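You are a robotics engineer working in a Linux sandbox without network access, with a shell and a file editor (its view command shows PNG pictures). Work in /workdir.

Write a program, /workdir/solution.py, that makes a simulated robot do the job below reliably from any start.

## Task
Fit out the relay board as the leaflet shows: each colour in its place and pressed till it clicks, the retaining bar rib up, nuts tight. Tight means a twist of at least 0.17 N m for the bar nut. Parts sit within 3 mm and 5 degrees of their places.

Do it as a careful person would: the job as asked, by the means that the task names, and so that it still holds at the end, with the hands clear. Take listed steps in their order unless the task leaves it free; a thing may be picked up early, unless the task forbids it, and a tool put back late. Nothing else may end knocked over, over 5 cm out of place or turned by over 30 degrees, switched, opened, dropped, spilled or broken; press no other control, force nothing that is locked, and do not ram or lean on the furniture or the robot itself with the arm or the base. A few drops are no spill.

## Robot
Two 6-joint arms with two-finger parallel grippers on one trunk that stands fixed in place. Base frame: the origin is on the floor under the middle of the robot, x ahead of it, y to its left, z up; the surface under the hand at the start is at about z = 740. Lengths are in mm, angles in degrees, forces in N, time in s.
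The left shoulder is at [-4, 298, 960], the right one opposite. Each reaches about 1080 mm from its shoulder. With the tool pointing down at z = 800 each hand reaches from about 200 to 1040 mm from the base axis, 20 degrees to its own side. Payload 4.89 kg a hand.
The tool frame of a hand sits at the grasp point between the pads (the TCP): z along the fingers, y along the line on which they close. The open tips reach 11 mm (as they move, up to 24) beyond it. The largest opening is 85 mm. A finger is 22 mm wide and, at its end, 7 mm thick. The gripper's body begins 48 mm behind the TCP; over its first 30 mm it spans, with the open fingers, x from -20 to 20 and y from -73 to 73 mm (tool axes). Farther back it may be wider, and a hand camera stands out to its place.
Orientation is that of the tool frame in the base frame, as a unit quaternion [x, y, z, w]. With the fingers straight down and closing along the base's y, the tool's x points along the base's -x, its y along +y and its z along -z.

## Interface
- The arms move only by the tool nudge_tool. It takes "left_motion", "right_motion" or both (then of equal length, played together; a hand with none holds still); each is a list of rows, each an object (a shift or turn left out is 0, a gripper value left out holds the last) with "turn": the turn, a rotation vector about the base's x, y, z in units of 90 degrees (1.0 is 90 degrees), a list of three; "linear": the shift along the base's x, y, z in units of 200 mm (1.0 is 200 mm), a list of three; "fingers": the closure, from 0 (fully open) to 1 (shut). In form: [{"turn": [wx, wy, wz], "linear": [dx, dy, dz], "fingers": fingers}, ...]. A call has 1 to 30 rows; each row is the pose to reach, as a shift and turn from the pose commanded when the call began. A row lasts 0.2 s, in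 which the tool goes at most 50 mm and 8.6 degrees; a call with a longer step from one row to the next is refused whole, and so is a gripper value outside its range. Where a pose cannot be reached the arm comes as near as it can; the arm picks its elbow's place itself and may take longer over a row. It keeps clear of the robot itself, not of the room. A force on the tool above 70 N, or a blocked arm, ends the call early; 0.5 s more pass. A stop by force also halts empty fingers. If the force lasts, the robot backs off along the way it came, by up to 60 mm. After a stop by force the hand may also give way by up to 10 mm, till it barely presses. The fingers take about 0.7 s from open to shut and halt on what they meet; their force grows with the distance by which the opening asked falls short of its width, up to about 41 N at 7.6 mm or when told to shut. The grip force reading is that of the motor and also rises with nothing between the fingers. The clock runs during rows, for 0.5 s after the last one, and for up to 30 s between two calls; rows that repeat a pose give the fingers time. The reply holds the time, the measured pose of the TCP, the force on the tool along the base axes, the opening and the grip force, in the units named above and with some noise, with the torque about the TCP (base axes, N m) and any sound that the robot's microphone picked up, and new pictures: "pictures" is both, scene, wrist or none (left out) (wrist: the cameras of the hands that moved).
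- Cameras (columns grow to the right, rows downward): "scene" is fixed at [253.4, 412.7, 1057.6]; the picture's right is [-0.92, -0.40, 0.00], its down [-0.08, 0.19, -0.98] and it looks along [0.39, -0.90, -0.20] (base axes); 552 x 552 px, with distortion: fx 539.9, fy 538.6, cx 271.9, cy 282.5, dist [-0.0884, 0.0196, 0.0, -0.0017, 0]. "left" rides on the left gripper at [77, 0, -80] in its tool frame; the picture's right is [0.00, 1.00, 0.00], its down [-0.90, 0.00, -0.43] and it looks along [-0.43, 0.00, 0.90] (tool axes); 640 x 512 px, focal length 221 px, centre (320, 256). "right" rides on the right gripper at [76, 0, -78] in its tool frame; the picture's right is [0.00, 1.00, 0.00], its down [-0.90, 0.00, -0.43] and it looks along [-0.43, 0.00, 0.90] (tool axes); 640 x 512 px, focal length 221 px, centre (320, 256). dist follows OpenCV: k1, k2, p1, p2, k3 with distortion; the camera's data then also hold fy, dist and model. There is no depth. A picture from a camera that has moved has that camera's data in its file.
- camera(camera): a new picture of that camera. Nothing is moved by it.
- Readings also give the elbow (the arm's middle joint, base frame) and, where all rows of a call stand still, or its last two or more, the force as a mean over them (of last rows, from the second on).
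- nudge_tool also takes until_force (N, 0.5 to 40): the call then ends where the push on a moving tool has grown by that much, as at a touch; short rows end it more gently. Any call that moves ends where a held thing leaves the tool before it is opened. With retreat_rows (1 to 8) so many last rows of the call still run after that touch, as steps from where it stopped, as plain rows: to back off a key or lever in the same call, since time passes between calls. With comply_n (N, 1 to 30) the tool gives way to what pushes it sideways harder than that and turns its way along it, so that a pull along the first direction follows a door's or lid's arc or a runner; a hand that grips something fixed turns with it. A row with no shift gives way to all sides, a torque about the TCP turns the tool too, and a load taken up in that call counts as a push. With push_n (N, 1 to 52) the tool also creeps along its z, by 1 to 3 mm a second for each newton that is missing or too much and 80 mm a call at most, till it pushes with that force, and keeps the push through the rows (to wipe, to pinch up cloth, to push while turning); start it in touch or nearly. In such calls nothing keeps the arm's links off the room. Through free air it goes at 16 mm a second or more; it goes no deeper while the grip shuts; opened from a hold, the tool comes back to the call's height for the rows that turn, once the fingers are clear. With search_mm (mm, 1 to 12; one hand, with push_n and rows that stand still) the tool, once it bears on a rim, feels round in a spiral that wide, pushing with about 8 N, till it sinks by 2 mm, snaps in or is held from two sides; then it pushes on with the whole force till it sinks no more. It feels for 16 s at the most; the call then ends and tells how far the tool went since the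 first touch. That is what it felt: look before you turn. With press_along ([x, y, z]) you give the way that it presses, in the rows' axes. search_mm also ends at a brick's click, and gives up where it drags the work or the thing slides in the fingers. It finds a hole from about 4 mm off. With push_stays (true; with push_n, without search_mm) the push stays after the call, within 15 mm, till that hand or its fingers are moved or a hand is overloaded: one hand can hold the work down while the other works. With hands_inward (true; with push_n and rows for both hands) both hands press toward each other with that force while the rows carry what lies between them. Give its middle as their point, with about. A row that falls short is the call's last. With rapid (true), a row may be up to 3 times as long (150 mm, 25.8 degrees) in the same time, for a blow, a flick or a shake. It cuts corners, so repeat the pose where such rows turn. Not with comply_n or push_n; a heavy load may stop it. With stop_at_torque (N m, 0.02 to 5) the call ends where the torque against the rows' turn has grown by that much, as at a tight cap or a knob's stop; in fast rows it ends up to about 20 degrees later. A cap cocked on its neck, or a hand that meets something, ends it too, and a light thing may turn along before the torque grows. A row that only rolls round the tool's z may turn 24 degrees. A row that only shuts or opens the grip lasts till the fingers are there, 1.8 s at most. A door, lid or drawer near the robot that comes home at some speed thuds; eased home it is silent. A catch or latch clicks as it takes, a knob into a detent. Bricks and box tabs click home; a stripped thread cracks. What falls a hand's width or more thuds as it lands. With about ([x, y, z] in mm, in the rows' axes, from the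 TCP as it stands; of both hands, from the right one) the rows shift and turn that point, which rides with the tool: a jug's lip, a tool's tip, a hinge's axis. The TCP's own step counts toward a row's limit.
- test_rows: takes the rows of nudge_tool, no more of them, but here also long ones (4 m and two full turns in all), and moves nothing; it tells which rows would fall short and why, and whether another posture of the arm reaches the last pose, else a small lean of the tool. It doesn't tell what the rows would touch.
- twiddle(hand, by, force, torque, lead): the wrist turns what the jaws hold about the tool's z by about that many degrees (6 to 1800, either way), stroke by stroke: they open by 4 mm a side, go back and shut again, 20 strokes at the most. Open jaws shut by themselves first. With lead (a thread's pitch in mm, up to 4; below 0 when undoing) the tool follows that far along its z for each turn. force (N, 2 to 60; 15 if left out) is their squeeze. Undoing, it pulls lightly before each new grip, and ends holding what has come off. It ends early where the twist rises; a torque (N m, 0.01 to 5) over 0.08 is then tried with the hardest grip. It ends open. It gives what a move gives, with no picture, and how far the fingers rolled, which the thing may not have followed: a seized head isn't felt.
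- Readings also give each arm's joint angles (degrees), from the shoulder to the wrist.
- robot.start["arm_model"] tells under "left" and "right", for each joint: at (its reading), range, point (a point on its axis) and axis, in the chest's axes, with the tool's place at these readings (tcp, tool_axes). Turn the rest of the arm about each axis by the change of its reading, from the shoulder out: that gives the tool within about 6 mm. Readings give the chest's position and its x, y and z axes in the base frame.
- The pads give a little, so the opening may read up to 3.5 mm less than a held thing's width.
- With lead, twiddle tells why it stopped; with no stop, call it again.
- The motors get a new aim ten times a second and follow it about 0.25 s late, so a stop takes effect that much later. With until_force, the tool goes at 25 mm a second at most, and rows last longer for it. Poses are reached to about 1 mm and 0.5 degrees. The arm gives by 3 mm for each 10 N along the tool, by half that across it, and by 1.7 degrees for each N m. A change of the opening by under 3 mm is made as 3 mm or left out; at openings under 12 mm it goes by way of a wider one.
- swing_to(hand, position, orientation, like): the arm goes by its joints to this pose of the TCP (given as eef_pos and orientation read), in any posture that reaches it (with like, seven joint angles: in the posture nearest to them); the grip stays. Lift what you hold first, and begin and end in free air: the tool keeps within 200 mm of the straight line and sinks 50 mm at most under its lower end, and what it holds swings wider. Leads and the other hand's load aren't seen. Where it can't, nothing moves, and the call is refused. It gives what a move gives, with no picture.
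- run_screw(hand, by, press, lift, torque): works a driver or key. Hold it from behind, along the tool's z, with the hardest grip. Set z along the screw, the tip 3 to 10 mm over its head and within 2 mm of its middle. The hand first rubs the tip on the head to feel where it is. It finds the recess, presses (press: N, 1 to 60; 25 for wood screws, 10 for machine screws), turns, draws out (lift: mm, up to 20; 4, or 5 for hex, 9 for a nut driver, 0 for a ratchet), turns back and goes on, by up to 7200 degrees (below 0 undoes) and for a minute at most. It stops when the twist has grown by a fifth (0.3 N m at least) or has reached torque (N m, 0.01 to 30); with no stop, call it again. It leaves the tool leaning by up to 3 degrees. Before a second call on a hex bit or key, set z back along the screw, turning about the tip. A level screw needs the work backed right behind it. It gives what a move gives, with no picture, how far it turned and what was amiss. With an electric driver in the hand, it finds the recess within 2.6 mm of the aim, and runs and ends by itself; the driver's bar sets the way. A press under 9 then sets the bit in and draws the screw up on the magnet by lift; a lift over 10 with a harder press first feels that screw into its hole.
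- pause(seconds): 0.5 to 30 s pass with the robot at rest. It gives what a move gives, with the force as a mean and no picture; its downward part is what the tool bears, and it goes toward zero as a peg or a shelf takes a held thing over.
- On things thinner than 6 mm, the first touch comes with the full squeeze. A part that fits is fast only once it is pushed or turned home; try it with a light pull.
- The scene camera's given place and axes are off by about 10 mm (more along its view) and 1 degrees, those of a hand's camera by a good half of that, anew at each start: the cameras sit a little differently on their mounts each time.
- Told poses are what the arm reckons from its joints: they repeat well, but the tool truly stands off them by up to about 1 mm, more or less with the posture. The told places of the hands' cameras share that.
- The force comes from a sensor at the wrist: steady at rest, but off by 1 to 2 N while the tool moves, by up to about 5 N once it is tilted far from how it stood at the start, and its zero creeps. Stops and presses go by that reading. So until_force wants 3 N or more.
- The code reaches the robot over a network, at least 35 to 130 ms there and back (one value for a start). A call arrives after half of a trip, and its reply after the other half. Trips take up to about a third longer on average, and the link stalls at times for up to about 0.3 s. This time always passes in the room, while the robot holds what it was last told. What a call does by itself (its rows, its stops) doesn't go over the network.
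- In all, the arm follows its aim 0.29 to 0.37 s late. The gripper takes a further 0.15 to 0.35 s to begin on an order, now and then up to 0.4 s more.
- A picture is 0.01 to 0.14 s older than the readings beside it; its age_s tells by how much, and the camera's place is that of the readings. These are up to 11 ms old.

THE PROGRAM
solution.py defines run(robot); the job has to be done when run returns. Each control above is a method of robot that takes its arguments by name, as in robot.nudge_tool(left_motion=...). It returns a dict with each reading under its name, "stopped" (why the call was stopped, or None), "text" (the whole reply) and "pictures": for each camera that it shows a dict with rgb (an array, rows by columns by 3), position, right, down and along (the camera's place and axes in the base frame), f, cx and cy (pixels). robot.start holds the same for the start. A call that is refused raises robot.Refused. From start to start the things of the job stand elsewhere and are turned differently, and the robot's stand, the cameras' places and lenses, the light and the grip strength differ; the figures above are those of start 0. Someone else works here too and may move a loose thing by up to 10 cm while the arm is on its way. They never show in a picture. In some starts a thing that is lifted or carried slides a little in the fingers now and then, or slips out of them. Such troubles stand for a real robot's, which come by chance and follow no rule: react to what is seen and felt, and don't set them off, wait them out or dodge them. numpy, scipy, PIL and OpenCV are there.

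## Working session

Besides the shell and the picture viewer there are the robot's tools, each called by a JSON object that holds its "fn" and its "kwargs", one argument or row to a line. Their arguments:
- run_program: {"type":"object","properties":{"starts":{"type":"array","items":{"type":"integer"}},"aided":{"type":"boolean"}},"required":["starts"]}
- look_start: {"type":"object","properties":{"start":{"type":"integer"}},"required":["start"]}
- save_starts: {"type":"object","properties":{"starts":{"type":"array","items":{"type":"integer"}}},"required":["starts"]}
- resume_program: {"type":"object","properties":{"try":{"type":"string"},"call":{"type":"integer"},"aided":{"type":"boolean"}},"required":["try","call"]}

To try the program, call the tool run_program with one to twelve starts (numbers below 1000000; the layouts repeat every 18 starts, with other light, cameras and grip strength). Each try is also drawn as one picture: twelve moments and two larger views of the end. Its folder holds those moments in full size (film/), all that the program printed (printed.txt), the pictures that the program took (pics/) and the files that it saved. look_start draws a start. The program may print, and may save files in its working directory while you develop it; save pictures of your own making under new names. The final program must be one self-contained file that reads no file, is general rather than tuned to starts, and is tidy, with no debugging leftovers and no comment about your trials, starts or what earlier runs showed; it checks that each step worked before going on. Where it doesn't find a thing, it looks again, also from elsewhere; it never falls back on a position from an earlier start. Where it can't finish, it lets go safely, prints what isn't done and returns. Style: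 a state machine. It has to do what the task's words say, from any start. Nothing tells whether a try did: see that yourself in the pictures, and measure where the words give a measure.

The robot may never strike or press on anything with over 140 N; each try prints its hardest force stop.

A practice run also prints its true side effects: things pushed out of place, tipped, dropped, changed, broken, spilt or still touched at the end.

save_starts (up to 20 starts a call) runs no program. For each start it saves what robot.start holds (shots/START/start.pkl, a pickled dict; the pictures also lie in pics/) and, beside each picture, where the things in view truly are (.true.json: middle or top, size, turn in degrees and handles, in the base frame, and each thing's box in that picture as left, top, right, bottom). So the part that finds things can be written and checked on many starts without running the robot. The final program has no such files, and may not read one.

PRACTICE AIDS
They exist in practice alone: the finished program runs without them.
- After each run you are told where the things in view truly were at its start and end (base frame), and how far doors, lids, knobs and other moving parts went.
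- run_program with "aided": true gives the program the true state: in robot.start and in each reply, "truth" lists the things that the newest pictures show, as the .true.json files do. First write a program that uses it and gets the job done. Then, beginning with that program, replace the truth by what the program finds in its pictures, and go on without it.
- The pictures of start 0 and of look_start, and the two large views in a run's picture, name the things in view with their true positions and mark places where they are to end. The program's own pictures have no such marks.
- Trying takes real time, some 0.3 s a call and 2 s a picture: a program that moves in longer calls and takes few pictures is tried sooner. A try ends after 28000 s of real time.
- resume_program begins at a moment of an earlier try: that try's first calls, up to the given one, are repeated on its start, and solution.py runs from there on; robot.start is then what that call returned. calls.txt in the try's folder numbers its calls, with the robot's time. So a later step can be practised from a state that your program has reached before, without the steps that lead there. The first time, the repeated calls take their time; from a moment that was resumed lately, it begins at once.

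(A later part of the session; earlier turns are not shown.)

```bash
cd /workdir; cat dev/src/40_board.py dev/src/45_colour.py dev/src/50_parts.py dev/src/52_fit.py
```

```text
# ------------------------------------------------------------------------------------- board
# The board's frame lies on the middle of its face, with x toward the relays and y to the left.

TABLE_LEVEL = 740.0      # as told; it is measured before anything is taken
BOARD_HEIGHT = 14.0
BOARD_HALF = (77.0, 130.0)
CIRCUIT_HALF = (70.0, 118.0)
RIM_HEIGHT, RIM_WIDTH = 6.5, 3.2
RIM_REFLECTION = 4.0     # the rims seem to reach this far into the glossy face
STUD_HEIGHT = 62.0
STUDS = [np.array([42.2, y, 0.0]) for y in (108.0, -108.0)]


@dataclass
class Socket:
    name: str
    centre: np.ndarray
    half: tuple


SOCKETS = [Socket(f'{letter}{k + 1}', np.array([x, ((count - 1) / 2 - k) * pitch, 0]), half)
           for letter, count, x, pitch, half in (('K', 4, 42.2, 48.0, (15.0, 11.9)),
                                                 ('F', 3, -4.7, 55.0, (8.1, 13.0)),
                                                 ('X', 4, -47.4, 52.0, (8.8, 13.2)))
           for k in range(count)]


def guess_board(views, middle, span, level, cell, ruled_out=()):
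    """The likeliest pose of the board, and how well its green face matches there."""
    steps = np.arange(-span, span + 1, cell)
    points = np.stack(np.meshgrid(middle[0] + steps, middle[1] + steps, [level]), -1)[:, :, 0]
    total, seen = 0.0, 0.0
    for view in views:
        pixels = view.project(points)
        red, green, blue = np.moveaxis(sample(view.rgb, pixels), -1, 0)
        weight = sample(view.free, pixels) * (green > 30) / length(points - view.eye) ** 4
        total, seen = total + weight * (green - (red + blue) / 2) / (green + 10), seen + weight
    greenness = total / np.maximum(seen, 1e-20)
    greenness[seen == 0] = np.median(greenness[seen > 0])
    greenness = np.clip(greenness, -0.05, 0.5).astype(np.float32)
    half = int(160 / cell)
    best = np.full(greenness.shape, -1.0)
    best_angle = np.zeros(greenness.shape)
    for angle in np.arange(-180.0, 180.0, cell):
        pattern = np.full((2 * half + 1,) * 2, 0.13, np.float32)
        layers = [(rectangle(*BOARD_HALF), 0.0), (rectangle(*CIRCUIT_HALF), 0.35)]
        for socket in SOCKETS:
            layers += [(rectangle(*socket.half) + socket.centre, 0.0),
                       (rectangle(*np.subtract(socket.half, 4.5)) + socket.centre, 0.3)]
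        for outline, value in layers:
            fill_hull(pattern, place(turn(Z, angle), outline)[:, :2] / cell + half, value)
        padded = np.pad(greenness, half, constant_values=np.median(greenness))
        match = cv2.matchTemplate(padded, cv2.GaussianBlur(pattern, (0, 0), 1.0),
                                  cv2.TM_CCOEFF_NORMED)
        best_angle[match > best] = angle
        best = np.maximum(best, match)
    for spot in ruled_out:
        best[length(points - spot) < 100] = -1
    index = np.unravel_index(best.argmax(), best.shape)
    return shift(*points[index]) @ turn(Z, best_angle[index]), best[index]


def match_socket(view, board, socket, reach):
    """The pixel of an empty socket's middle, and how well the picture matches there."""
    pose, fine = board @ shift(*socket.centre), 6
    inner = np.subtract(socket.half, RIM_WIDTH)
    rings = [place(pose, rectangle(*half, z)) for half in (socket.half, inner)
             for z in (-RIM_REFLECTION, RIM_HEIGHT)]
    pixels = view.project(np.array(rings))
    low = np.floor(pixels.min((0, 1))).astype(int) - 3
    size = np.ceil(pixels.max((0, 1))).astype(int) + 4 - low
    window = (slice(low[1] - reach, low[1] + size[1] + reach),
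              slice(low[0] - reach, low[0] + size[0] + reach))
    if (low < reach).any() or (low + size + reach > view.rgb.shape[1::-1]).any() \
            or view.free[window].min() < 1:
        return None, 0.0
    outer_foot, outer_top, inner_foot, inner_top = (pixels - low + 0.5) * fine - 0.5
    pattern = np.ones(size[::-1] * fine, np.float32)
    for first, second, shade in ((outer_foot, outer_top, 0.0), (inner_foot, inner_top, 0.0),
                                 (outer_top, inner_top, 0.4)):
        for k in range(4):
            fill_hull(pattern, np.array([first[k - 1], first[k], second[k], second[k - 1]]), shade)
    pattern = cv2.GaussianBlur(cv2.resize(pattern, size, interpolation=cv2.INTER_AREA), (0, 0), 1.2)
    match = cv2.matchTemplate(view.rgb[window][..., 1].copy(), pattern, cv2.TM_CCOEFF_NORMED)
    row, column = np.unravel_index(match.argmax(), match.shape)
    if not (0 < row < 2 * reach and 0 < column < 2 * reach):
        return None, 0.0
    peak = [at + 0.5 * (before - after) / (before - 2 * top + after) for at, (before, top, after)
            in ((column, match[row, column - 1:column + 2]), (row, match[row - 1:row + 2, column]))]
    return view.project(origin(pose) + Z * RIM_HEIGHT / 2) + peak - reach, match.max()


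def socket_sightings(view, board, reach):
    """The empty sockets that a view shows well: their middles on the board, and their pixels."""
    matches = [(socket, *match_socket(view, board, socket, reach)) for socket in SOCKETS]
    good = [(socket.centre + Z * RIM_HEIGHT / 2, pixel) for socket, pixel, quality in matches
            if quality > 0.6]
    return np.reshape([g[0] for g in good], (-1, 3)), np.reshape([g[1] for g in good], (-1, 2))


def board_in_view(view, board, reach=7):
    """The board's pose as one view has it, and on how many sockets that rests."""
    for reach in (reach, 3):
        points, pixels = socket_sightings(view, board, reach)
        if len(points) < 4:
            return board, 0

        def moved(change, start=board):
            return start @ shift(*change[:3]) @ turn(Z, change[3])

        fit = least_squares(lambda c: (view.project(place(moved(c), points)) - pixels).ravel(),
                            np.zeros(4), loss='cauchy', f_scale=0.7)
        board = moved(fit.x)
    return board, int((length(fit.fun.reshape(-1, 2)) < 1.5).sum())


def calibrate(views, boards, mount, level=None):
    """The camera's mount and the board's pose that agree best with all views of the sockets,
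    and with the board's level if that has been felt."""
    board, start = boards[0], mount
    for _ in range(3):
        sightings = [socket_sightings(view, own, 3) for view, own in zip(views, boards)]

        def moved(change, mount=mount, board=board):
            return (mount @ shift(*change[:3]) @ spin(change[3:6]),
                    board @ shift(*change[6:9]) @ turn(Z, change[9]))

        def errors(change):
            seat, pose = moved(change)
            misses = [(view.project(place(pose, points), view.tool @ seat) - pixels).ravel()
                      for view, (points, pixels) in zip(views, sightings)]
            felt = np.full(30, 0.0 if level is None else origin(pose)[2] - level)
            return np.concatenate(misses + [(origin(seat) - origin(start)) / 40, felt])

        fit = least_squares(errors, np.zeros(10), loss='soft_l1', f_scale=0.4)
        mount, board = moved(fit.x)
        for view in views:
            view.set_mount(mount)
        boards = [board] * len(views)
    return mount, board


# ----------------------------------------------------------------------------------- colours

HUES = {'red': 3.0, 'brown': 22.0, 'orange': 24.0, 'yellow': 45.0, 'green': 110.0, 'blue': 221.0}
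TABLE_COLOUR = np.array([0.878, 1.0, 0.905])


def ramp(value, zero, one):
    return np.clip((value - zero) / (one - zero), 0, 1)


def chroma(rgb):
    """Hue and colourfulness as a complex number; glare changes neither."""
    red, green, blue = np.moveaxis(rgb, -1, 0)
    return red - (green + blue) / 2 + 0.866j * (green - blue)


class Palette:
    """Tells colours apart in the light of the day, which the table round the board shows."""

    def __init__(self, views, board):
        x, y = grid(np.arange(-200.0, 170, 8), np.arange(-300.0, 300, 8))
        points = place(board, np.c_[x, y, 0 * x - BOARD_HEIGHT][(abs(x) > 95) | (abs(y) > 150)])
        table = np.median(np.vstack([sample(view.rgb, view.project(points[view.sees(points)]))
                                     for view in views]), 0)
        self.white = (table / TABLE_COLOUR).astype(np.float32)

    def likeness(self, rgb, colour):
        """How much each pixel looks like a colour, from 0 to 1."""
        rgb = rgb / self.white
        light, colourful = rgb.mean(-1), chroma(rgb)
        tint = colourful / (light + 0.01)
        noise = 0.008 / (light + 0.02)
        if colour == 'table':
            off = abs(tint - chroma(TABLE_COLOUR) / TABLE_COLOUR.mean())
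            return ramp(off - noise, 0.075, 0.035) * ramp(light, 0.22, 0.36)
        if colour == 'white':
            return ramp(abs(tint - (0.065 + 0.085j)), 0.095, 0.05) * ramp(light, 0.35, 0.55)
        if colour not in HUES:
            dark, bright = {'black': (-1, 0.72), 'grey': (0.5, 1.7), 'metal': (0.35, 9)}[colour]
            return (ramp(abs(tint) - noise, 0.08, 0.035) * ramp(light - dark, 0, 0.15)
                    * ramp(bright - light, 0, 0.15))
        off = abs(wrap(np.degrees(np.angle(colourful)) - HUES[colour]))
        like = ramp(off, 15, 8) * ramp(abs(tint), 0.17, 0.28)
        vivid = ramp(np.maximum(abs(tint) / 0.85, abs(colourful) / 0.66), 0.88, 1.1)
        return like * {'orange': vivid, 'brown': 1 - vivid}.get(colour, 1)


# ------------------------------------------------------------------------------------- parts
# A part's frame lies on the middle of its underside as it is fitted: z up, and y across its
# wide side.

def prism(outline, low, high):
    return outline + Z * low, outline + Z * high


class Shape:
    """Convex solids, each either in the part's own colour or in some other."""

    def __init__(self, own, other=()):
        self.solids = list(own) + list(other)
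        self.own = np.arange(len(self.solids)) < len(own)
        self.corners = np.vstack([np.vstack(solid) for solid in self.solids])
        self.middle = (self.corners.min(0) + self.corners.max(0)) / 2
        self.radius = length(self.corners - self.middle).max()
        self.planes, edges = [], []
        for low, high in self.solids:
            outward = unit(np.cross(np.roll(low, -1, 0) - low, Z))
            self.planes.append((np.vstack([outward, -Z, Z]),
                                np.r_[dot(outward, low), -low[0, 2], high[0, 2]]))
            for k in range(len(low)):
                for a, b, faces in ((low[k - 1], low[k], (outward[k - 1], -Z)),
                                    (high[k - 1], high[k], (outward[k - 1], Z)),
                                    (low[k], high[k], (outward[k - 1], outward[k]))):
                    count = round(length(b - a) / max(2.0, self.radius / 30))
                    edges += [(a + (b - a) * (n + 0.5) / count, unit(b - a), *faces)
                              for n in range(count)]
        self.edges = np.array(edges)
        self.surface = np.vstack([skin(*solid, 3.0) for solid in self.solids])
        self.probes = np.vstack([self.corners, self.surface[::len(self.surface) // 60]])

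    def cast(self, eye, points):
        """Where the rays from an eye through points first meet the shape (1 is at the point),
        and which solid they meet."""
        depths = []
        for normals, offsets in self.planes:
            rate = (points - eye) @ normals.T + 1e-9
            reach = (offsets - normals @ eye) / rate
            enter = np.where(rate < 0, reach, -np.inf).max(1)
            depths.append(np.where(enter < np.where(rate > 0, reach, np.inf).min(1), enter, np.inf))
        return np.min(depths, 0), np.argmin(depths, 0)

    def visible_edges(self, eye):
        """Points on the outline and on the sharp edges that an eye sees, and their directions."""
        points, along, first, second = np.moveaxis(self.edges, 1, 0)
        facing = np.array([dot(eye - points, first), dot(eye - points, second)]) > 0
        drawn = (facing[0] != facing[1]) | facing.all(0) & (dot(first, second) < 0.5)
        drawn[drawn] = self.cast(eye, points[drawn])[0] > 1 - 0.4 / length(eye - self.middle)
        return points[drawn], along[drawn]


@dataclass(eq=False)
class Kind:
    name: str
    shape: Shape
    size: tuple          # width along x and y of what the fingers hold, and the height of its top
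    grip_from: float     # the height at which that begins
    tips: float          # the height of the fingertips on it while it is fitted
    rating: float        # what a true sighting of it is rated at the least
    round: bool = False

    def middle(self, pose):
        return place(pose, self.shape.middle[None])[..., 0, :]

    def rests(self):
        """The poses in which it can rest on a level face, with its middle over the origin, and
        for each the turn after which it looks the same."""
        ways = [(X, 0, 180), (Y, -90, 360), (X, 90, 360), (X, 180, 180)]
        if self.round:
            ways = [(X, 0, 0), (Y, -90, 180)]
        poses = [turn(axis, angle) @ shift(*-self.shape.middle) for axis, angle, _ in ways]
        return [(shift(z=-place(pose, self.shape.corners)[:, 2].min()) @ pose, way[2])
                for pose, way in zip(poses, ways)]

    def turns(self):
        """The turns about its own z after which it looks the same."""
        return turn(Z, np.arange(0.0, 360, 15 if self.round else 180))

    def readings(self, pose):
        """The poses that a sighting may stand for: either end of a round part can be its top."""
        if not self.round:
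            return [pose]
        ways = [pose, pose @ shift(z=self.size[2]) @ turn(X, 180)]
        return sorted((way for way in ways if way[2, 2] > -0.6), key=lambda way: -way[2, 2])


def plug(name, size, base, tips, rating):
    """A part with a body and, under it, a narrower base that goes into the socket."""
    shape = Shape([prism(rectangle(size[0] / 2, size[1] / 2), base[2], size[2])],
                  [prism(rectangle(base[0] / 2, base[1] / 2), 0, base[2])])
    return Kind(name, shape, size, base[2], tips, rating)


def tube(name, diameter, height, bore, tips, rating):
    shape = Shape([prism(circle(diameter / 2), 0, height)],
                  [prism(circle(bore / 2, sides=8), -0.05, height + 0.05)])
    return Kind(name, shape, (diameter, diameter, height), 0.0, tips, rating, True)


PLATE_THICKNESS = 5.0
RELAY = plug('relay', (21.0, 28.0, 40.5), (17.0, 23.5, 7.0), 19.0, 1.08)
FUSE = plug('fuse', (13.0, 25.0, 26.5), (9.5, 20.0, 7.0), 12.0, 1.0)
TERMINAL = plug('terminal', (16.0, 23.0, 23.5), (11.0, 20.0, 7.0), 11.0, 0.85)
PILLAR = tube('pillar', 16.0, 45.0, 6.6, 24.0, 0.95)
NUT = tube('nut', 24.4, 16.0, 5.4, 3.0, 0.8)
BAR = Kind('bar', Shape(
    [prism(rectangle(120, 12), 0, PLATE_THICKNESS), prism(rectangle(70, 7), PLATE_THICKNESS, 14)],
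    [prism(circle(4.0, sides=8) + X * x, -0.05, PLATE_THICKNESS + 0.05) for x in (-108, 108)]),
    (140.0, 14.0, 14.0), PLATE_THICKNESS, 6.5, 0.85)
SLAB = Shape([prism(rectangle(*BOARD_HALF), -BOARD_HEIGHT, 0)])
BOARD_SHAPE = Shape(SLAB.solids
                    + [prism(rectangle(*s.half) + s.centre, 0, RIM_HEIGHT) for s in SOCKETS]
                    + [prism(circle(3.5, sides=8) + stud, 0, STUD_HEIGHT) for stud in STUDS])


@dataclass(eq=False)
class Step:
    """A part that the leaflet asks for, and its place on the board."""
    name: str
    kind: Kind
    colour: str
    place: np.ndarray
    entry: float         # how far above its place it first meets the board

    def __str__(self):
        return f'{self.colour} {self.kind.name} {self.name}'


def leaflet():
    """The leaflet's steps, in their order."""
    plugs = ([(RELAY, colour) for colour in ('orange', 'blue', 'blue', 'orange')]
             + [(FUSE, colour) for colour in ('red', 'yellow', 'brown')]
             + [(TERMINAL, colour) for colour in ('green', 'green', 'grey', 'green')])
    steps = [Step('in ' + socket.name, kind, colour,
                  shift(*socket.centre) @ turn(Z, 90 * (kind is RELAY)), RIM_HEIGHT)
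             for socket, (kind, colour) in zip(SOCKETS, plugs)]
    studs = list(zip(('on the left stud', 'on the right stud'), STUDS))
    steps += [Step(name, PILLAR, 'white', shift(*stud), STUD_HEIGHT) for name, stud in studs]
    level = PILLAR.size[2]
    steps += [Step('on the pillars', BAR, 'metal', shift(STUDS[0][0], 0, level) @ turn(Z, 90),
                   STUD_HEIGHT - level)]
    level += PLATE_THICKNESS
    return steps + [Step(name, NUT, 'black', shift(*stud + Z * level), STUD_HEIGHT - level)
                    for name, stud in studs]


# ---------------------------------------------------------------------- finding parts in views

class Match:
    """Rates poses of a part against one view, by edges and by colours.  What is visible is
    worked out once, so the poses must be near the one that is given."""

    # What the part's colour, and any colour but the table's, count for: round the part, on its
    # other solids and on its own.
    COLOUR_WEIGHTS = np.array([[-1.0, -0.4], [-0.5, 1.0], [1.0, 0.0]])

    def __init__(self, view, kind, colour, pose):
        self.view, self.maps = view, view.part_maps(colour)
        shape = kind.shape
        eye = place(invert(pose), view.eye[None])[0]
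        points, along = shape.visible_edges(eye)
        seen = view.sees(place(pose, points))
        self.edges = points[seen]
        run = (view.project(place(pose, self.edges + along[seen]))
               - view.project(place(pose, self.edges)))
        self.across = 0.8 * unit(run)[:, ::-1] * [1, -1]
        self.edge_weights = length(run) / max(length(run).sum(), 1e-9)

        ahead = unit(shape.middle - eye)
        first = unit(np.cross(ahead, np.eye(3)[abs(ahead).argmin()] if kind is not BAR else X))
        axes = np.array([first, np.cross(ahead, first)])
        flat = (shape.corners - eye) @ axes.T * (
            length(shape.middle - eye) / ((shape.corners - eye) @ ahead))[:, None]
        steps = [np.arange(low - 5, high + 5, 2.2) for low, high in zip(flat.min(0), flat.max(0))]
        points = shape.middle + np.stack(grid(*steps), -1) @ axes
        depth, solid = shape.cast(eye, points)
        hit = np.isfinite(depth)
        points[hit] = eye + (points[hit] - eye) * depth[hit, None]
        near = ndimage.binary_dilation(hit.reshape(len(steps[0]), -1), iterations=2).ravel()
        seen = near & view.sees(place(pose, points))
        self.share = (hit & seen).sum() / hit.sum()
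        self.points = points[seen]
        role = (1 * hit + (hit & shape.own[solid]))[seen]
        self.weights = self.COLOUR_WEIGHTS[role].ravel() / max((role > 0).sum(), 1)

    def edge_strength(self, poses):
        pixels = self.view.project(place(poses, self.edges))
        step = length(sample(self.view.tones, pixels + self.across)
                      - sample(self.view.tones, pixels - self.across))
        return step / (step + 0.1) @ self.edge_weights

    def colour_fit(self, poses):
        values = sample(self.maps, self.view.project(place(poses, self.points)))
        return values.reshape(poses.shape[:-2] + (-1,)) @ self.weights

    def __call__(self, poses):
        return self.edge_strength(poses) + 0.7 * self.colour_fit(poses)


def rate(matches, poses):
    """The mean rating of poses over several views, each by how much of the part it shows."""
    return sum(match.share * match(poses) for match in matches) / max(
        sum(match.share for match in matches), 0.3)


def refine(views, kind, colour, pose, spread, axes=np.eye(4), rounds=9, ground=None):
    """Search round a pose for the best one that does not sink into the ground.  The spread gives
    how far to shift along the given axes and to turn about them."""
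    random = np.random.default_rng(0)
    free = np.flatnonzero(spread)
    pivot = shift(*kind.middle(pose) - origin(axes)) @ axes
    count = 30 + 25 * len(free)

    def moved(values):
        change = np.zeros(values.shape[:-1] + (6,))
        change[..., free] = values
        return pivot @ shift(*change.T[:3]) @ spin(change[..., 3:]) @ invert(pivot) @ pose

    def merit(poses):
        sunk = 0.0 if ground is None else ground.depth(place(poses, kind.shape.probes))
        return rate(matches, poses) - 0.1 * sunk

    mean, cover = np.zeros(len(free)), np.diag(np.square(spread)[free]).astype(float)
    for step in range(rounds):
        if step % 3 == 0:
            matches = [Match(view, kind, colour, moved(mean)) for view in views]
        values = np.vstack([mean, random.multivariate_normal(mean, cover, count)])
        best = values[np.argsort(-merit(moved(values)))[:count // 7]]
        cover = 0.25 * cover + 0.75 * (best - mean).T @ (best - mean) / len(best)
        mean = best.mean(0)
    return moved(mean), float(merit(moved(mean)))


def best_fit(fits):
    return max(fits, key=lambda fit: fit[1], default=(None, 0.0))


def flat_guesses(views, kind, colour, spot):
    """Poses of a part that rests flat near a spot, the best rated first."""
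    x, y = grid(*[np.arange(-6.0, 7, 2)] * 2)
    guesses = []
    for rest, period in kind.rests:
        for yaw in np.arange(0, max(period, 1), 15):
            pose = shift(*spot) @ turn(Z, yaw) @ rest
            ratings = rate([Match(view, kind, colour, pose) for view in views], shift(x, y) @ pose)
            best = ratings.argmax()
            guesses.append((shift(x[best], y[best]) @ pose, ratings[best]))
    return [pose for pose, _ in sorted(guesses, key=lambda guess: -guess[1])]


def refine_flat(views, kind, colour, pose, distance, angle, rounds=9):
    """Refine the pose of a part that rests flat."""
    turning = 0 if kind.round and abs(pose[2, 2]) > 0.9 else angle
    return refine(views, kind, colour, pose, (distance, distance, 0, 0, 0, turning), rounds=rounds)


def refine_freely(views, kind, colour, pose, distance, angle, ground, rounds=9):
    """Refine the pose of a part that may lie at any slant."""
    angles = (angle, angle / 6, angle / 6) if kind is BAR else (angle, angle, angle * (not kind.round))
    return refine(views, kind, colour, pose, (distance,) * 3 + angles, pose, rounds, ground)


def fit_flat(views, kind, colour, spot):
    """The best pose of a part that rests flat near a spot, and its rating."""
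    pose, _ = best_fit(refine_flat(views[:2], kind, colour, guess, 1.5, 6, 4)
                       for guess in flat_guesses(views[:2], kind, colour, spot)[:5])
    return refine_flat(views, kind, colour, pose, 0.8, 2, 6)


def fit_freely(views, kind, colour, spot, ground):
    """The best pose of a part that lies anyhow on the ground near a spot, and its rating."""
    guesses = [guess for level in ground.levels_near(spot)
               for guess in flat_guesses(views[:3], kind, colour, np.r_[spot[:2], level])[:6]]
    pose, _ = best_fit(refine_freely(views[:3], kind, colour, guess, 3, 13, ground) for guess in guesses)
    return refine_freely(views, kind, colour, pose, 1, 4, ground)
```

```bash
cd /workdir; cat dev/src/55_map.py dev/src/60_plan.py
```

```text
# ------------------------------------------------------------------------------- the table top
# Maps have cells of 1 mm.  Their frame is the board's, lowered to the table.

MAP_LOW = np.array([-420, -560])
MAP_SIZE = np.array([920, 1360])
CELL = 3                 # of the coarse maps
COARSE = np.moveaxis(np.indices(MAP_SIZE), 0, -1)[::CELL, ::CELL] + MAP_LOW
UNSEEN = 270
LEAFLET_SLOPE = 1.8
LEVELS = (0, 3, 6, 10, 14, 18, 22, 27, 32, 38, 45, 52, 60, 70, 82, 96, 115, 140, 170, 210)


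def footprint(points, margin=0):
    """The cells under the hull of some points."""
    cells = np.zeros(MAP_SIZE, np.uint8)
    fill_hull(cells, (points[:, :2] - MAP_LOW)[:, ::-1], 1)
    return cv2.dilate(cells, disc(margin)) > 0


def paint(heights, shape, pose):
    """Raise a map to the top of a shape."""
    corners = place(pose, shape.corners)[:, :2]
    low = np.clip(np.floor(corners.min(0)).astype(int) - MAP_LOW, 0, MAP_SIZE - 1)
    high = np.clip(np.ceil(corners.max(0)).astype(int) - MAP_LOW, 0, MAP_SIZE - 1) + 1
    x, y = grid(*[np.arange(a, b) for a, b in zip(low, high)])
    far = 1e6
    eye = np.r_[corners.mean(0), far]
    depth = shape.cast(place(invert(pose), eye[None])[0],
                       place(invert(pose), np.c_[x + MAP_LOW[0], y + MAP_LOW[1], 0 * x]))[0]
    heights[x, y] = np.maximum(heights[x, y], np.clip(np.round(far * (1 - depth)), 0, UNSEEN))


class TableMap:
    """How high things on the table can be at the most: nothing stands where a camera has seen
    through to the bare table."""

    def __init__(self, table):
        self.table = table
        self.heights = np.full(MAP_SIZE, UNSEEN, np.int16)
        self.bare = np.zeros(MAP_SIZE, bool)

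    def homography(self, view, level):
        """From the map's columns and rows at a level to a view's pixels."""
        lens = np.array([[view.focal, 0, view.centre[0], 0], [0, view.focal, view.centre[1], 0],
                         [0, 0, 1, 0]])
        cells = np.array([[0, 1, MAP_LOW[0]], [1, 0, MAP_LOW[1]], [0, 0, level], [0, 0, 1]])
        return lens @ invert(view.camera) @ self.table @ cells

    def to_map(self, view, mask, level):
        return cv2.warpPerspective(mask, self.homography(view, level), tuple(MAP_SIZE[::-1]),
                                   flags=cv2.INTER_NEAREST | cv2.WARP_INVERSE_MAP) > 0

    def update(self, view, known):
        """Lower the map where a view shows bare table, and raise it where the view shows
        something that neither the map nor the known heights account for."""
        height = view.eye[2] - origin(self.table)[2]
        levels = [level for level in LEVELS if level < height - 25]
        usable = (view.free > 0.99) & (-view.rays[..., 2] > max(height / 480, 0.4))
        table = view.likeness('table')
        clear = cv2.medianBlur((usable & (table > 0.85)).astype(np.uint8), 3)
        patches = ndimage.label(cv2.morphologyEx(clear, cv2.MORPH_OPEN, disc(1)))[0]
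        clear = ((patches > 0) & (np.bincount(patches.ravel())[patches] > 1500)).astype(np.uint8)
        for level in levels[::-1]:
            seen = self.to_map(view, clear, level)
            self.heights[seen & (self.heights > level)] = level
        self.bare |= seen
        standing = np.maximum(self.heights, known)
        hidden = np.zeros_like(clear)
        for level in levels:
            hidden |= cv2.warpPerspective((standing > level).astype(np.uint8),
                                          self.homography(view, level), clear.shape[::-1],
                                          flags=cv2.INTER_NEAREST)
        new = usable & (table < 0.2) & (cv2.dilate(hidden, disc(4)) == 0)
        new = cv2.morphologyEx(new.astype(np.uint8), cv2.MORPH_OPEN, disc(3))
        for level in levels if new.any() else ():
            if 0 < level <= PILLAR.size[2]:
                self.heights[self.to_map(view, new, level) & (self.heights < level)] = level

    def find_bounds(self):
        """Work out the table's front edge, the walls beside it and the foot of the leaflets."""
        x, y = (np.arange(size) + low for size, low in zip(MAP_SIZE, MAP_LOW))
        self.front = x[self.bare.sum(1) > 100][0]
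        rows = self.bare[(x > self.front) & (x < 150)]
        right, left = y[rows.argmax(1)], y[::-1][rows[:, ::-1].argmax(1)]
        self.walls = tuple(
            np.median(edge) + 12 * side if np.percentile(abs(edge - np.median(edge)), 70) < 3
            else 5000.0 * side for edge, side in ((right, -1), (left, 1)))
        covered = ~ndimage.maximum_filter1d(self.bare, 61, axis=0, origin=-30) & (x > 120)[:, None]
        foot = ndimage.median_filter(x[covered.argmax(0)], 101)
        self.ceiling = np.where(x[:, None] > foot, 8 + LEAFLET_SLOPE * (x[:, None] - foot), UNSEEN)
        inside = (y > np.median(right)) & (y < np.median(left))
        self.open_top = (x[:, None] > self.front) & (x[:, None] < foot) & inside
        beside = (y < self.walls[0] + 16) | (y > self.walls[1] - 16)
        self.ceiling[(x[:, None] < self.front + 3) | beside] = 0
        self.ceiling = np.minimum(self.ceiling, UNSEEN).astype(np.int16)


def evidence(views, table, colour, levels):
    """Coarse maps of how much the views agree on a colour at each of some levels."""
    layers = []
    for level in levels:
        points = place(table, np.dstack([COARSE, np.full(COARSE.shape[:2], level)]))
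        total, seen = 0.0, (520.0 / 200) ** -4
        for view in views:
            weight = view.sees(points) * (length(points - view.eye) / 200) ** -4
            total = total + weight * sample(view.likeness(colour), view.project(points))
            seen = seen + weight
        layers.append(total / seen)
    return np.array(layers, np.float32)


def spots_in(found, reach):
    """Yields the middles of the blobs in a coarse map with their strength, the strongest first."""
    while True:
        strength = found.max()
        near = length(COARSE - COARSE.reshape(-1, 2)[found.argmax()]) < reach
        if strength < 0.25:
            return
        spot = COARSE[near & (found > 0.7 * strength)].mean(0)
        found[near] = 0
        yield np.r_[spot, 0.0], strength


def views_of(views, point, count, radius=22.0):
    """The views that show a place best, and from different sides."""
    ring = point + circle(radius, sides=6)
    ranks = {view: length(view.eye - point) + 0.5 * length((view.eye - point)[:2])
             + 300 * (1 - view.sees(ring).mean()) for view in views if view.sees(point[None])[0]}
    chosen = []
    while ranks and len(chosen) < count:
        chosen.append(min(ranks, key=ranks.get))
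        del ranks[chosen[-1]]
        for view in ranks:
            ranks[view] += 100 * (unit(view.eye - point) @ unit(chosen[-1].eye - point) > 0.97)
    return chosen


def blobs(found, where):
    """What stands out in a coarse map in blobs of a part's size, in those cells of the map."""
    wide = cv2.morphologyEx(found, cv2.MORPH_OPEN, np.ones((1, 66 // CELL)))
    return (cv2.GaussianBlur(found, (0, 0), 4 / CELL) - wide) * where[::CELL, ::CELL]


def find_flat(views, table, kind, colour, where, count):
    """The poses of up to so many parts of a kind that rest flat on the table."""
    top = place(kind.rests[0 if kind.round else 1][0], kind.shape.corners)[:, 2].max()
    found = blobs(evidence(views, table, colour, (11, top - 2)).max(0), where)
    fits = []
    for spot, strength in itertools.islice(spots_in(found, kind.shape.radius), count + 7):
        if len(fits) >= count and strength < 0.6:
            break
        spot = origin(table @ shift(*spot))
        best = views_of(views, spot + Z * top / 2, 3)
        pose, rating = fit_flat(best, kind, colour, spot) if best else (None, 0.0)
        if rating > kind.rating:
            fits.append((pose, rating))
            found[footprint(place(invert(table) @ pose, kind.shape.corners), 8)[::CELL, ::CELL]] = 0
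    poses = []
    for pose, _ in sorted(fits, key=lambda fit: -fit[1]):
        if all(length(kind.middle(pose) - kind.middle(other)) > 14 for other in poses):
            poses.append(pose)
    return poses[:count]


def find_stray(views, ground, kind, colour, where):
    """The likeliest pose of a part that may have fallen onto anything, and its rating."""
    levels = np.arange(10, 80, 8)
    above = levels[:, None, None] - ground.heights[::CELL, ::CELL]
    layers = evidence(views, ground.table, colour, levels) * ((above > 5) & (above < 30))
    fits = []
    for spot, _ in itertools.islice(spots_in(blobs(layers.max(0), where), kind.shape.radius), 6):
        spot = origin(ground.table @ shift(*spot))
        best = views_of(views, np.r_[spot[:2], ground.levels_near(spot)[-1] + 15], 3)
        pose, rating = fit_freely(best, kind, colour, spot, ground) if best else (None, 0.0)
        if rating > 0 and where[ground.cells(kind.middle(pose)[None])[1]]:
            fits.append((pose, rating))
        if best_fit(fits)[1] > kind.rating:
            break
    return best_fit(fits)


def find_bar(views, ground, where):
    """The bar's pose and its rating.  It may rest at a slant, or rolled onto an edge."""
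    half, fits = 45, []
    for level in (9, 30, 52):
        found = evidence(views, ground.table, 'metal', (level + 1, level + 13)).max(0)
        best, best_angle = np.zeros(found.shape), np.zeros(found.shape)
        for angle in np.arange(0.0, 180, 2):
            pattern = np.zeros((2 * half + 1,) * 2, np.float32)
            for outline, value in ((rectangle(130, 26), -0.4), (rectangle(118, 12), 1.0)):
                fill_hull(pattern, place(turn(Z, angle), outline)[:, 1::-1] / CELL + half, value)
            match = cv2.filter2D(found, -1, pattern / (pattern > 0).sum()) * where[::CELL, ::CELL]
            best_angle[match > best] = angle
            best = np.maximum(best, match)
        for _ in range(3):
            peak = np.unravel_index(best.argmax(), best.shape)
            if best[peak] < 0.2 or best_fit(fits)[1] > BAR.rating:
                break
            pose = ground.table @ shift(*COARSE[peak], level) @ turn(Z, best_angle[peak])
            fits.append(fit_bar(views_of(views, origin(pose), 5, 110), pose, ground))
            best[length(COARSE - COARSE[peak]) < 40] = 0
        if best_fit(fits)[1] > BAR.rating:
            break
    return best_fit(fits)


def fit_bar(views, pose, ground):
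    guesses = [pose @ shift(z=7) @ turn(X, roll) @ shift(z=-7) for roll in (0, 35, -35)]
    pose, _ = best_fit(refine(views, BAR, 'metal', guess, (5, 3, 5, 8, 2.5, 1.2), pose, 9, ground)
                       for guess in guesses)
    return refine(views, BAR, 'metal', pose, (1.5, 1, 1.5, 5, 0.7, 0.4), pose, 12, ground)


# ---------------------------------------------------------------------------------- planning

class Space:
    """Heights over the table and the walls round it: tells where the hand and the arm fit."""

    def __init__(self, table, heights, walls, open_top=None):
        self.table, self.heights, self.walls, self.open_top = table, heights, walls, open_top
        self.level = origin(table)[2]
        self.grown = {}

    def cells(self, points):
        """Points in the table's frame, and the cells under them."""
        local = place(invert(self.table), points)
        cells = np.clip(np.round(local[..., :2] - MAP_LOW).astype(int), 0, MAP_SIZE - 1)
        return local, (cells[..., 0], cells[..., 1])

    def room(self, points):
        """How far sets of points keep from other things, and from the edges of the open top."""
        cells = self.cells(points)[1]
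        return [cv2.distanceTransform(free.astype(np.uint8), cv2.DIST_L2, 5)[cells].min(-1)
                for free in (self.heights <= 3, self.open_top)]

    def depth(self, points):
        """How deep sets of points reach into things."""
        local, cells = self.cells(points)
        return np.maximum(self.heights[cells] - local[..., 2], 0).max(-1)

    def levels_near(self, spot):
        """The levels of the faces near a spot, from the lowest up."""
        heights = self.heights[self.cells(spot + circle(8))[1]]
        return self.level + np.unique([heights.min(), heights.max()])

    def heights_within(self, radius):
        """The greatest height within a radius of each cell."""
        if radius not in self.grown:
            grown = self.heights
            for _ in range(int(radius // 5)):
                grown = cv2.dilate(grown, disc(5))
            self.grown[radius] = cv2.dilate(grown, disc(radius % 5))
        return self.grown[radius]

    def holds(self, points, radius, headroom):
        """Whether all points of a set (the last axis but one) keep their distance."""
        local, cells = self.cells(points)
        above = local[..., 2] > self.heights_within(radius)[cells] + headroom
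        inside = (local[..., 1] > self.walls[0] + radius) & (local[..., 1] < self.walls[1] - radius)
        return (above & inside).all(-1)

    def admits(self, arm, poses, opening, margin, load=None):
        """Which tool poses the arm can take, with a margin round the fingers and their load."""
        if len(poses) == 0:
            return np.zeros(0, bool)
        fingers, body = hand_points(round(opening))
        headroom = 1.4 if margin < 8 else margin
        _, good, links = arm.solve(poses)
        good[good] = self.holds(links[good], 48, 52)
        tests = [(body, margin + 4, min(margin + 3, 10)), (fingers, margin, headroom)]
        for points, radius, above in tests + ([] if load is None else [(load, margin, headroom)]):
            for stride in (13, 1):
                for some in np.array_split(np.flatnonzero(good), len(good) // 300 + 1):
                    good[some] = self.holds(place(poses[some], points[::stride]), radius, above)
        return good


def route(arm, space, start, goal, openings, load=None):
    """Rows for a free way between two poses: up, across as low as will do, and down."""
    def raised(pose, height):
        return shift(z=max(space.level + height - origin(pose)[2], 0)) @ pose

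    def across(first, second):
        poses = arm.trace(first, second, 12, 5)
        carried = [hand_points(round(opening))[0][::13] for opening in openings]
        lowest = place(poses, np.vstack(carried + ([] if load is None else [load[::5]])))[..., 2].min()
        ends = np.minimum(*[length((origin(poses) - origin(end))[:, :2]) for end in (start, goal)]) < 30
        return lowest > space.level + PILLAR.size[2] + 3 and all(
            space.admits(arm, some, opening, margin, load).all()
            for opening in openings for some, margin in ((poses[ends], 1), (poses[~ends], 12)))

    def rows(*keys):
        keys = [start, *keys, goal]
        legs = [arm.trace(a, b, 45 if 0 < k < len(keys) - 2 else 28)
                for k, (a, b) in enumerate(zip(keys, keys[1:])) if not np.allclose(a, b)]
        return np.concatenate(legs) if legs else goal[None]

    heights = (75, 85, 95, 105, 115, 125, 140, 170, 210, 270)
    for via_hub in (False, True):
        for height in heights:
            first, last = raised(start, height), raised(goal, height)
            upright = np.concatenate([arm.trace(start, first, 10), arm.trace(last, goal, 10)])
            if not arm.solve(upright)[1].all() or not space.holds(
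                    arm.solve(upright)[2] + Z * 200, 42, 0).all():
                continue
            if not via_hub and across(first, last):
                return rows(first, last)
            for pull in (0.8, 0.6) if via_hub else ():
                middle = arm.blend(first, last, [0.5])[0]
                hub = upright_near(arm, middle, pull, space.level + height)
                if across(first, hub) and across(hub, last):
                    return rows(first, hub, last)
    return None


def upright_near(arm, pose, pull, height):
    """A pose with the tool straight down, drawn in from a given pose toward the arm's middle."""
    out = origin(pose) - arm.shoulder
    ahead = unit(unit(out * [1, 1, 0]) + (1 - pull) * 2 * X)
    spot = arm.shoulder + ahead * max(pull * length(out[:2]), 450)
    roll = -arm.side * arm.solve(pose)[0][5]
    bearing = math.degrees(math.atan2(ahead[1], ahead[0]) - math.asin(
        arm.offset / length((spot - arm.shoulder)[:2])))
    return shift(spot[0], spot[1], height) @ turn(Z, bearing + roll) @ DOWN


def viewpoints(arm, target, distance, yaws, pitches, rolls=(0.0,)):
    """Tool poses that show a target in the free part of the picture, and their angles."""
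    yaw, pitch, roll = grid(yaws, pitches, rolls)
    tools = turn(Z, yaw) @ turn(X, roll) @ turn(Y, -pitch) @ DOWN
    spot = origin(arm.mount) + distance * unit(np.array([-0.2, 0.0, 1.0]))
    return shift(*target) @ tools @ shift(*-spot), yaw, pitch, roll
```

```bash
cd /workdir; cat dev/src/65_grips.py dev/src/70_bench.py
```

```text
# ------------------------------------------------------------------------------------- grips
# A grip is the pose of the tool in the frame of the part that it holds.

HOVER = 48.0             # how far above a grip the hand stops to look
ROOMY, NARROW, TIGHT = (8.0, 3.0), (5.0, 2.0), (3.0, 1.0)    # gap to each pad, and margin round it
IN_SOCKET = (4.0, 1.5)


@dataclass
class Grips:
    poses: np.ndarray
    widths: np.ndarray       # between the pads
    tips: np.ndarray         # the corners of the fingertips
    costs: np.ndarray


def faces_of(kind):
    """The pairs of faces by which a part can be held: a frame between them, with y along the
    line on which the fingers close, the faces' half extents along its x and z, and their gap."""
    x, y, top = kind.size
    body, half = shift(z=(kind.grip_from + top) / 2), (top - kind.grip_from) / 2
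    if kind.round:
        return [(body @ turn(Z, angle), 4.0, half, y) for angle in range(0, 360, 15)]
    if kind is BAR:
        return [(shift(along) @ body @ turn(Z, angle), 11.0, half, y)
                for along in range(-45, 46, 15) for angle in (0, 180)]
    return ([(body @ turn(Z, angle), x / 2, half, y) for angle in (0, 180)]
            + [(body @ turn(Z, angle), y / 2, half, x) for angle in (90, 270)]
            + [(shift(z=top / 2) @ turn(X, angle), x / 2 - 2, y / 2 - 2, top + 0.5)
               for angle in (90, 270)])


@functools.cache
def grips_of(kind):
    """Every grip in which enough of the pads bears on a part."""
    groups = []
    tilt, aside, depth = grid(np.arange(0.0, 360, 5), np.arange(-9.0, 10, 3), np.arange(-12, 22, 1.0))
    tips = turn(Y, tilt) @ shift(aside, 0, depth)
    for face, half_x, half_z, width in faces_of(kind):
        x, z = grid(*[(np.arange(8) - 3.5) / 4 * min(half, 22) for half in (half_x, half_z)])
        on_pad = place(invert(tips), np.c_[x, 0 * x, z])
        covered = ((abs(on_pad[..., 0]) < 11) & (on_pad[..., 2] < 0)).mean(1)
        area = 4 * min(half_x, 22) * min(half_z, 22)
        bearing = np.minimum(covered * area / min(area, 330), 1)
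        corners = place(face @ tips, rectangle(11, width / 2 + 7.5))
        good = bearing > 0.28
        if kind is BAR:
            good &= (corners[..., 2].min(1) > PLATE_THICKNESS + 1) & (abs(tilt - 180) <= 30)
        costs = (25 * (1 - bearing) ** 2 + 0.25 * abs(aside) + 0.1 * abs(origin(face)[0])
                 + 4 * (width > kind.size[1] + 1))
        groups.append((face @ tips[good] @ shift(z=-tip_reach(width)), np.full(good.sum(), width),
                       corners[good], costs[good]))
    return Grips(*map(np.concatenate, zip(*groups)))


def fitting_grips(kind):
    """The grips, straight from above, in which a part is fitted."""
    return kind.turns @ shift(z=kind.tips + tip_reach(kind.size[1])) @ DOWN


def turning_grips(kind):
    """Grips in which a part that lies on its side is easily stood up."""
    tip = shift(7.5 - kind.size[0] / 2, 0, kind.size[2] / 2 + 1)
    return (tip @ turn(Y, -120) @ shift(z=-tip_reach(kind.size[1])))[None]


def lean(poses):
    """How far tools are from pointing straight down."""
    return np.degrees(np.arccos(np.clip(-poses[..., 2, 2], -1, 1)))


def effort(arm, poses, start):
    """A cost for going to poses from a given one, and for straining the arm there."""
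    joints, good, _ = arm.solve(poses)
    travel = abs(joints - arm.solve(start)[0]) @ [0.03, 0.03, 0.03, 0.02, 0.02, 0.012]
    spare = np.minimum(joints - arm.limits[:, 0], arm.limits[:, 1] - joints)
    return np.where(good, travel + 5 * ramp(spare, 18, 0).sum(-1), np.inf)


def admitted(costs, admits, limit=1):
    """The indices of the cheapest few candidates that pass a test."""
    order, passed = np.argsort(costs)[:np.isfinite(costs).sum()], []
    for start in range(0, len(order), 150):
        some = order[start:start + 150]
        passed += list(some[admits(some)])
        if len(passed) >= limit:
            break
    return passed[:limit]


def hover(tools, height=HOVER):
    """Poses above those of a grip; the way down keeps the part between the fingers."""
    across = tools[..., :3, 1]
    up = unit(Z - across * across[..., 2:])
    return shift(*np.moveaxis(height * up, -1, 0)) @ tools


@dataclass
class Plan:
    """How to take a part, and where to put it: in its place, or on the table for another grip."""
    grip: np.ndarray
    width: float
    room: tuple
    target: np.ndarray
    final: bool

    @property
    def opening(self):
        return self.width + 2 * self.room[0]


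class Planner:
    """Finds grips for one part, and spots to put it down, among everything else."""

    def __init__(self, arm, space, kind):
        self.arm, self.space, self.kind = arm, space, kind

    def takes(self, tools, width, room):
        """Which tool poses leave room to come down open, to shut and to look from above."""
        opening, margin = width + 2 * room[0], room[1]
        good = self.space.admits(self.arm, tools, opening, margin)
        good[good] = self.space.admits(self.arm, tools[good], width, margin)
        for rise in (0, 35):
            good[good] = self.space.admits(self.arm, shift(z=rise) @ hover(tools[good]), opening, margin)
        return good

    def plan(self, pose, goal, rooms):
        """The shortest way on for a part; without a goal it is only moved aside."""
        ways = [functools.partial(self.by_way_of_table, pose, True)]
        if goal is not None:
            ways.insert(0, functools.partial(self.direct, pose, goal))
        if not self.kind.round and self.kind is not BAR:
            ways.append(functools.partial(self.by_way_of_table, pose, False))
        return next(filter(None, (way(room) for way in ways for room in rooms)), None)

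    def direct(self, pose, goal, room):
        grips, width = fitting_grips(self.kind), self.kind.size[1]
        tools = pose @ grips
        costs = effort(self.arm, tools, self.arm.pose)
        costs[lean(tools) > (9 if self.kind is BAR else 3)] = np.inf
        for k in admitted(costs, lambda some: self.takes(tools[some], width, room), 3):
            target = self.fitting_pose(goal, grips[k], tools[k])
            if target is not None:
                return Plan(grips[k], width, room, target, True)
        return None

    def fitting_pose(self, goal, grip, start):
        """Of the like poses of a part in its place, the one that suits a grip best."""
        targets = goal @ self.kind.turns
        tools = targets @ grip
        costs = effort(self.arm, tools, start)
        if self.kind is NUT:
            costs += abs(self.arm.solve(tools)[0][:, 5]) / 10
        best = admitted(costs, lambda some: self.takes(tools[some], self.kind.size[1], IN_SOCKET))
        return targets[best[0]] if best else None

    def by_way_of_table(self, pose, upright, room):
        grips = grips_of(self.kind)
        rest = self.kind.rests[0 if upright else 1][0]
        body = np.vstack([np.vstack(solid) for solid in body_solids(0) + [camera_solid()]])
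        leans, able = [], abs((rest @ grips.poses)[:, 2, 1]) < 0.1
        for over_table in (shift(z=-self.space.level) @ pose, rest):
            tools = over_table @ grips.poses
            leans.append(lean(tools))
            able &= ((place(over_table, grips.tips)[..., 2].min(1) > 2.2) & (leans[-1] < 72)
                     & ((tools[:, 2, :3] @ body.T).min(1) + tools[:, 2, 3] > 6.5))
        poses, widths, tools = grips.poses[able], grips.widths[able], pose @ grips.poses[able]
        costs = (grips.costs[able] + ((np.array(leans)[:, able] / 30) ** 2).sum(0)
                 + effort(self.arm, tools, self.arm.pose))

        def takes(some):
            good = np.zeros(len(some), bool)
            for width in np.unique(widths[some]):
                same = widths[some] == width
                good[same] = self.takes(tools[some[same]], width, room)
            return good

        for _ in range(8):
            best = admitted(costs, takes)
            if not best:
                return None
            grip, width = poses[best[0]], widths[best[0]]
            target = self.spot(upright, grip, width, pose @ grip)
            if target is not None:
                return Plan(grip, width, room, target, False)
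            alike = abs(poses[:, :3, :3] - grip[:3, :3]).max((1, 2)) < 0.01
            costs[alike | (costs < costs[best[0]])] = np.inf
        return None

    def spot(self, upright, grip, width, start):
        """A pose on bare table for a held part, from which it can be taken on."""
        kind, space = self.kind, self.space
        rest = kind.rests[0 if upright else 1][0]
        next_grips = fitting_grips(kind)[::4 if kind.round else 1] if upright else turning_grips(kind)
        x, y, yaw = grid(np.arange(-200.0, 180, 20), np.arange(-400.0, 400, 20), np.arange(0.0, 360, 15))
        poses = space.table @ shift(x, y) @ turn(Z, yaw) @ rest
        room, inland = space.room(place(poses, kind.shape.probes if kind is BAR else kind.shape.corners))
        poses, room, inland = (some[(room > 12) & (inland > 32)] for some in (poses, room, inland))
        costs = (effort(self.arm, poses @ grip, start) + 12 * ramp(room, 42, 12) + 10 * ramp(inland, 120, 32)
                 + np.min([effort(self.arm, poses @ g, start) for g in next_grips], 0)
                 + length(origin(poses) - origin(start)) / 50
                 + length(origin(poses) - origin(space.table)) / 120)

        def takes(some):
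            good = self.takes(poses[some] @ grip, width, ROOMY)
            good[good] = np.any([self.takes(poses[some[good]] @ g, kind.size[1], ROOMY)
                                 for g in next_grips], 0)
            return good

        best = admitted(costs, takes)
        return poses[best[0]] if best else None


# ------------------------------------------------------------------------------------- bench

@dataclass(eq=False)
class Part:
    kind: Kind
    colour: str
    pose: np.ndarray
    flat: bool = False       # it is known to rest flat on the table
    fitted: bool = False
    views: list = field(default_factory=list)     # close views of it as it lies now

    def __str__(self):
        return f'{self.colour} {self.kind.name}'

    @property
    def middle(self):
        return self.kind.middle(self.pose)

    def offset(self, pose):
        """How far the part's corners are from those of a pose."""
        corners = self.kind.shape.corners
        return length(place(pose, corners) - place(self.pose, corners)).max()


def blind_space(board):
    """The room that can be counted on round the board before the table is mapped."""
    behind = np.arange(MAP_SIZE[0]) + MAP_LOW[0] - 165
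    heights = np.clip(behind * LEAFLET_SLOPE, 70, UNSEEN).astype(np.int16)
    return Space(board @ shift(z=-BOARD_HEIGHT), np.tile(heights[:, None], MAP_SIZE[1]), (-435, 5000))


class Bench:
    """What is known of the board, the table and the parts, and the moves that rely on it."""

    def __init__(self, arm, board):
        self.arm, self.board = arm, board
        self.palette = self.map = self.held = None
        self.parts = []
        self.clutter = np.zeros(MAP_SIZE, bool)      # where things stand that are no parts

    @property
    def table(self):
        return self.board @ shift(z=-BOARD_HEIGHT)

    @property
    def level(self):
        return origin(self.table)[2]

    @property
    def resting(self):
        return [part for part in self.parts if part is not self.held]

    @property
    def loose(self):
        return [part for part in self.resting if not part.fitted]

    # the map

    def outline(self, part, margin):
        return footprint(place(invert(self.table) @ part.pose, part.kind.shape.corners), margin)

    def around(self, spot, radius):
        return footprint(place(invert(self.table), spot + circle(radius)))

    def known_heights(self, without=None):
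        """The heights of the board and of the parts."""
        heights = np.zeros(MAP_SIZE, np.int16)
        paint(heights, BOARD_SHAPE, shift(z=BOARD_HEIGHT))
        for part in self.resting:
            if part is not without:
                paint(heights, part.kind.shape, invert(self.table) @ part.pose)
        return heights

    def other_heights(self):
        """The heights of everything else, less the slivers that known things hide from view."""
        covered = footprint(rectangle(*BOARD_HALF), 3)
        for part in self.resting:
            covered |= self.outline(part, 3)
        heights = np.minimum(self.map.heights, self.map.ceiling) * ~covered
        fringe = cv2.dilate(covered.astype(np.uint8), disc(12)) > 0
        return np.where(fringe, cv2.morphologyEx(heights, cv2.MORPH_OPEN, disc(4)),
                        cv2.morphologyEx(heights, cv2.MORPH_OPEN, disc(2)))

    def space(self, without=None):
        """The room for the arm, perhaps as if one part were not there."""
        if self.map is None:
            return blind_space(self.board)
        heights = np.maximum(self.other_heights(), self.known_heights(without))
        return Space(self.table, heights, self.map.walls, self.map.open_top)

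    def ground(self):
        """What a fallen part may lie on: the table, the board and the fitted parts."""
        heights = np.zeros(MAP_SIZE, np.int16)
        paint(heights, SLAB, shift(z=BOARD_HEIGHT))
        for part in self.parts:
            if part.fitted:
                paint(heights, part.kind.shape, invert(self.table) @ part.pose)
        return Space(self.table, cv2.erode(heights, disc(2)), self.map.walls)

    def planner(self, part):
        return Planner(self.arm, self.space(part), part.kind)

    def draw_map(self, views):
        self.palette = Palette(views, self.board)
        self.map = TableMap(self.table)
        self.notice(*views)
        self.map.find_bounds()

    def notice(self, *views):
        """Take views into the map."""
        known = self.known_heights()
        for view in views:
            view.palette = self.palette
            if self.map is not None and self.held is None:
                self.map.update(view, known)

    # the parts

    def missing(self):
        """How many parts of each kind and colour are not accounted for."""
        return (collections.Counter((step.kind, step.colour) for step in leaflet())
                - collections.Counter((part.kind, part.colour) for part in self.parts))

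    def vacant(self, where):
        """Those cells of the map in which a missing part could lie."""
        where = where & self.map.open_top & ~self.clutter
        for part in self.loose:
            where &= ~self.outline(part, 1)
        return where

    def enrol(self, part, where):
        """Take a part into the list if it lies in those cells of the map."""
        if (self.around(part.middle, 1) & where).any():
            self.parts.append(part)

    def take_stock(self, views):
        """Find the bar, and the parts that rest flat on the table."""
        where = ~footprint(rectangle(*BOARD_HALF))
        self.retrieve(views, BAR, 'metal', self.map.open_top, 0.0)
        for (kind, colour), count in self.missing().items():
            vacant = self.vacant(where)
            for pose in [] if kind is BAR else find_flat(views, self.table, kind, colour, vacant, count):
                self.enrol(Part(kind, colour, pose, flat=True), vacant)
        if not self.missing():
            self.clutter = self.other_heights() > 5

    def retrieve(self, views, kind, colour, where, doubt):
        """Look through views for a part, however it lies, and tell whether it was found."""
        count, ground = len(self.parts), self.ground()
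        self.screen(views)
        if kind is BAR:
            where = self.map.open_top
            pose, rating = find_bar(views, ground, where)
        else:
            where = self.vacant(where)
            pose, rating = find_stray(views, ground, kind, colour, where)
        if rating > kind.rating - doubt:
            self.enrol(Part(kind, colour, pose), where)
        return len(self.parts) > count

    def screen(self, views, subject=None):
        """Let views know which fitted parts stand in the way."""
        for view in views:
            view.hide_behind([(part.kind.shape, part.pose) for part in self.parts
                              if part.fitted and part is not subject])
        return views

    def forget(self, part):
        """Strike off a part that is not where it was; its place counts as taken till seen bare."""
        if part is self.held:
            self.held = None
        else:
            paint(self.map.heights, part.kind.shape, invert(self.table) @ part.pose)
        self.parts.remove(part)

    def pick_up(self, part):
        near = self.outline(part, 12)
        self.map.heights[near] = self.other_heights()[near]
        self.held = part

    def put_down(self, pose, fitted):
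        part, self.held = self.held, None
        part.pose, part.flat, part.fitted, part.views = pose, not fitted and part.kind is not BAR, fitted, []

    # moves

    def go(self, pose, opening=None, load=None, look=True):
        """Go to a pose by a free way, and look from there."""
        openings = {round(self.arm.opening), round(opening or self.arm.opening)}
        way = route(self.arm, self.space(), self.arm.pose, pose, openings, load)
        if way is None:
            raise Trouble('there is no free way')
        view = self.arm.follow(way, opening, look)
        if look:
            self.notice(view)
        return view

    def look_at(self, target, distance, yaw=0.0, pitch=0.0):
        """A view of a place, from about the given side of the board, as a list of one or none."""
        arm, space = self.arm, self.space()
        poses, yaws, pitches, rolls = viewpoints(
            arm, target, distance, np.arange(-180.0, 180, 15), pitch + np.array([0, 10, 20, 30, 45]),
            (0, 15, -15, 30, -30))
        costs = abs(pitches - pitch) + abs(rolls) + abs(wrap(yaws - yaw - heading(self.board))) / 4
        for k in admitted(costs, lambda some: space.admits(arm, poses[some], FULL_OPENING, 12), 6):
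            if route(arm, space, arm.pose, poses[k], {round(arm.opening), FULL_OPENING}) is not None:
                return [self.go(poses[k], FULL_OPENING)]
        return []

    def look_round(self, target, distance):
        """Views of a place from three sides."""
        return [view for yaw, pitch in ((0, 0), (75, 15), (-75, 15))
                for view in self.look_at(target, distance, yaw, pitch)]

    def look_over(self, yaw=0.0):
        """Views of the table all round the board."""
        spots = ((-130, 0), (-130, 250), (10, 270), (140, 250), (150, 0), (140, -250), (10, -270),
                 (-130, -250))
        return [view for x, y in spots for view in self.look_at(
            origin(self.table @ shift(x, y)), 280, yaw, 10 * (x > 100))]
```

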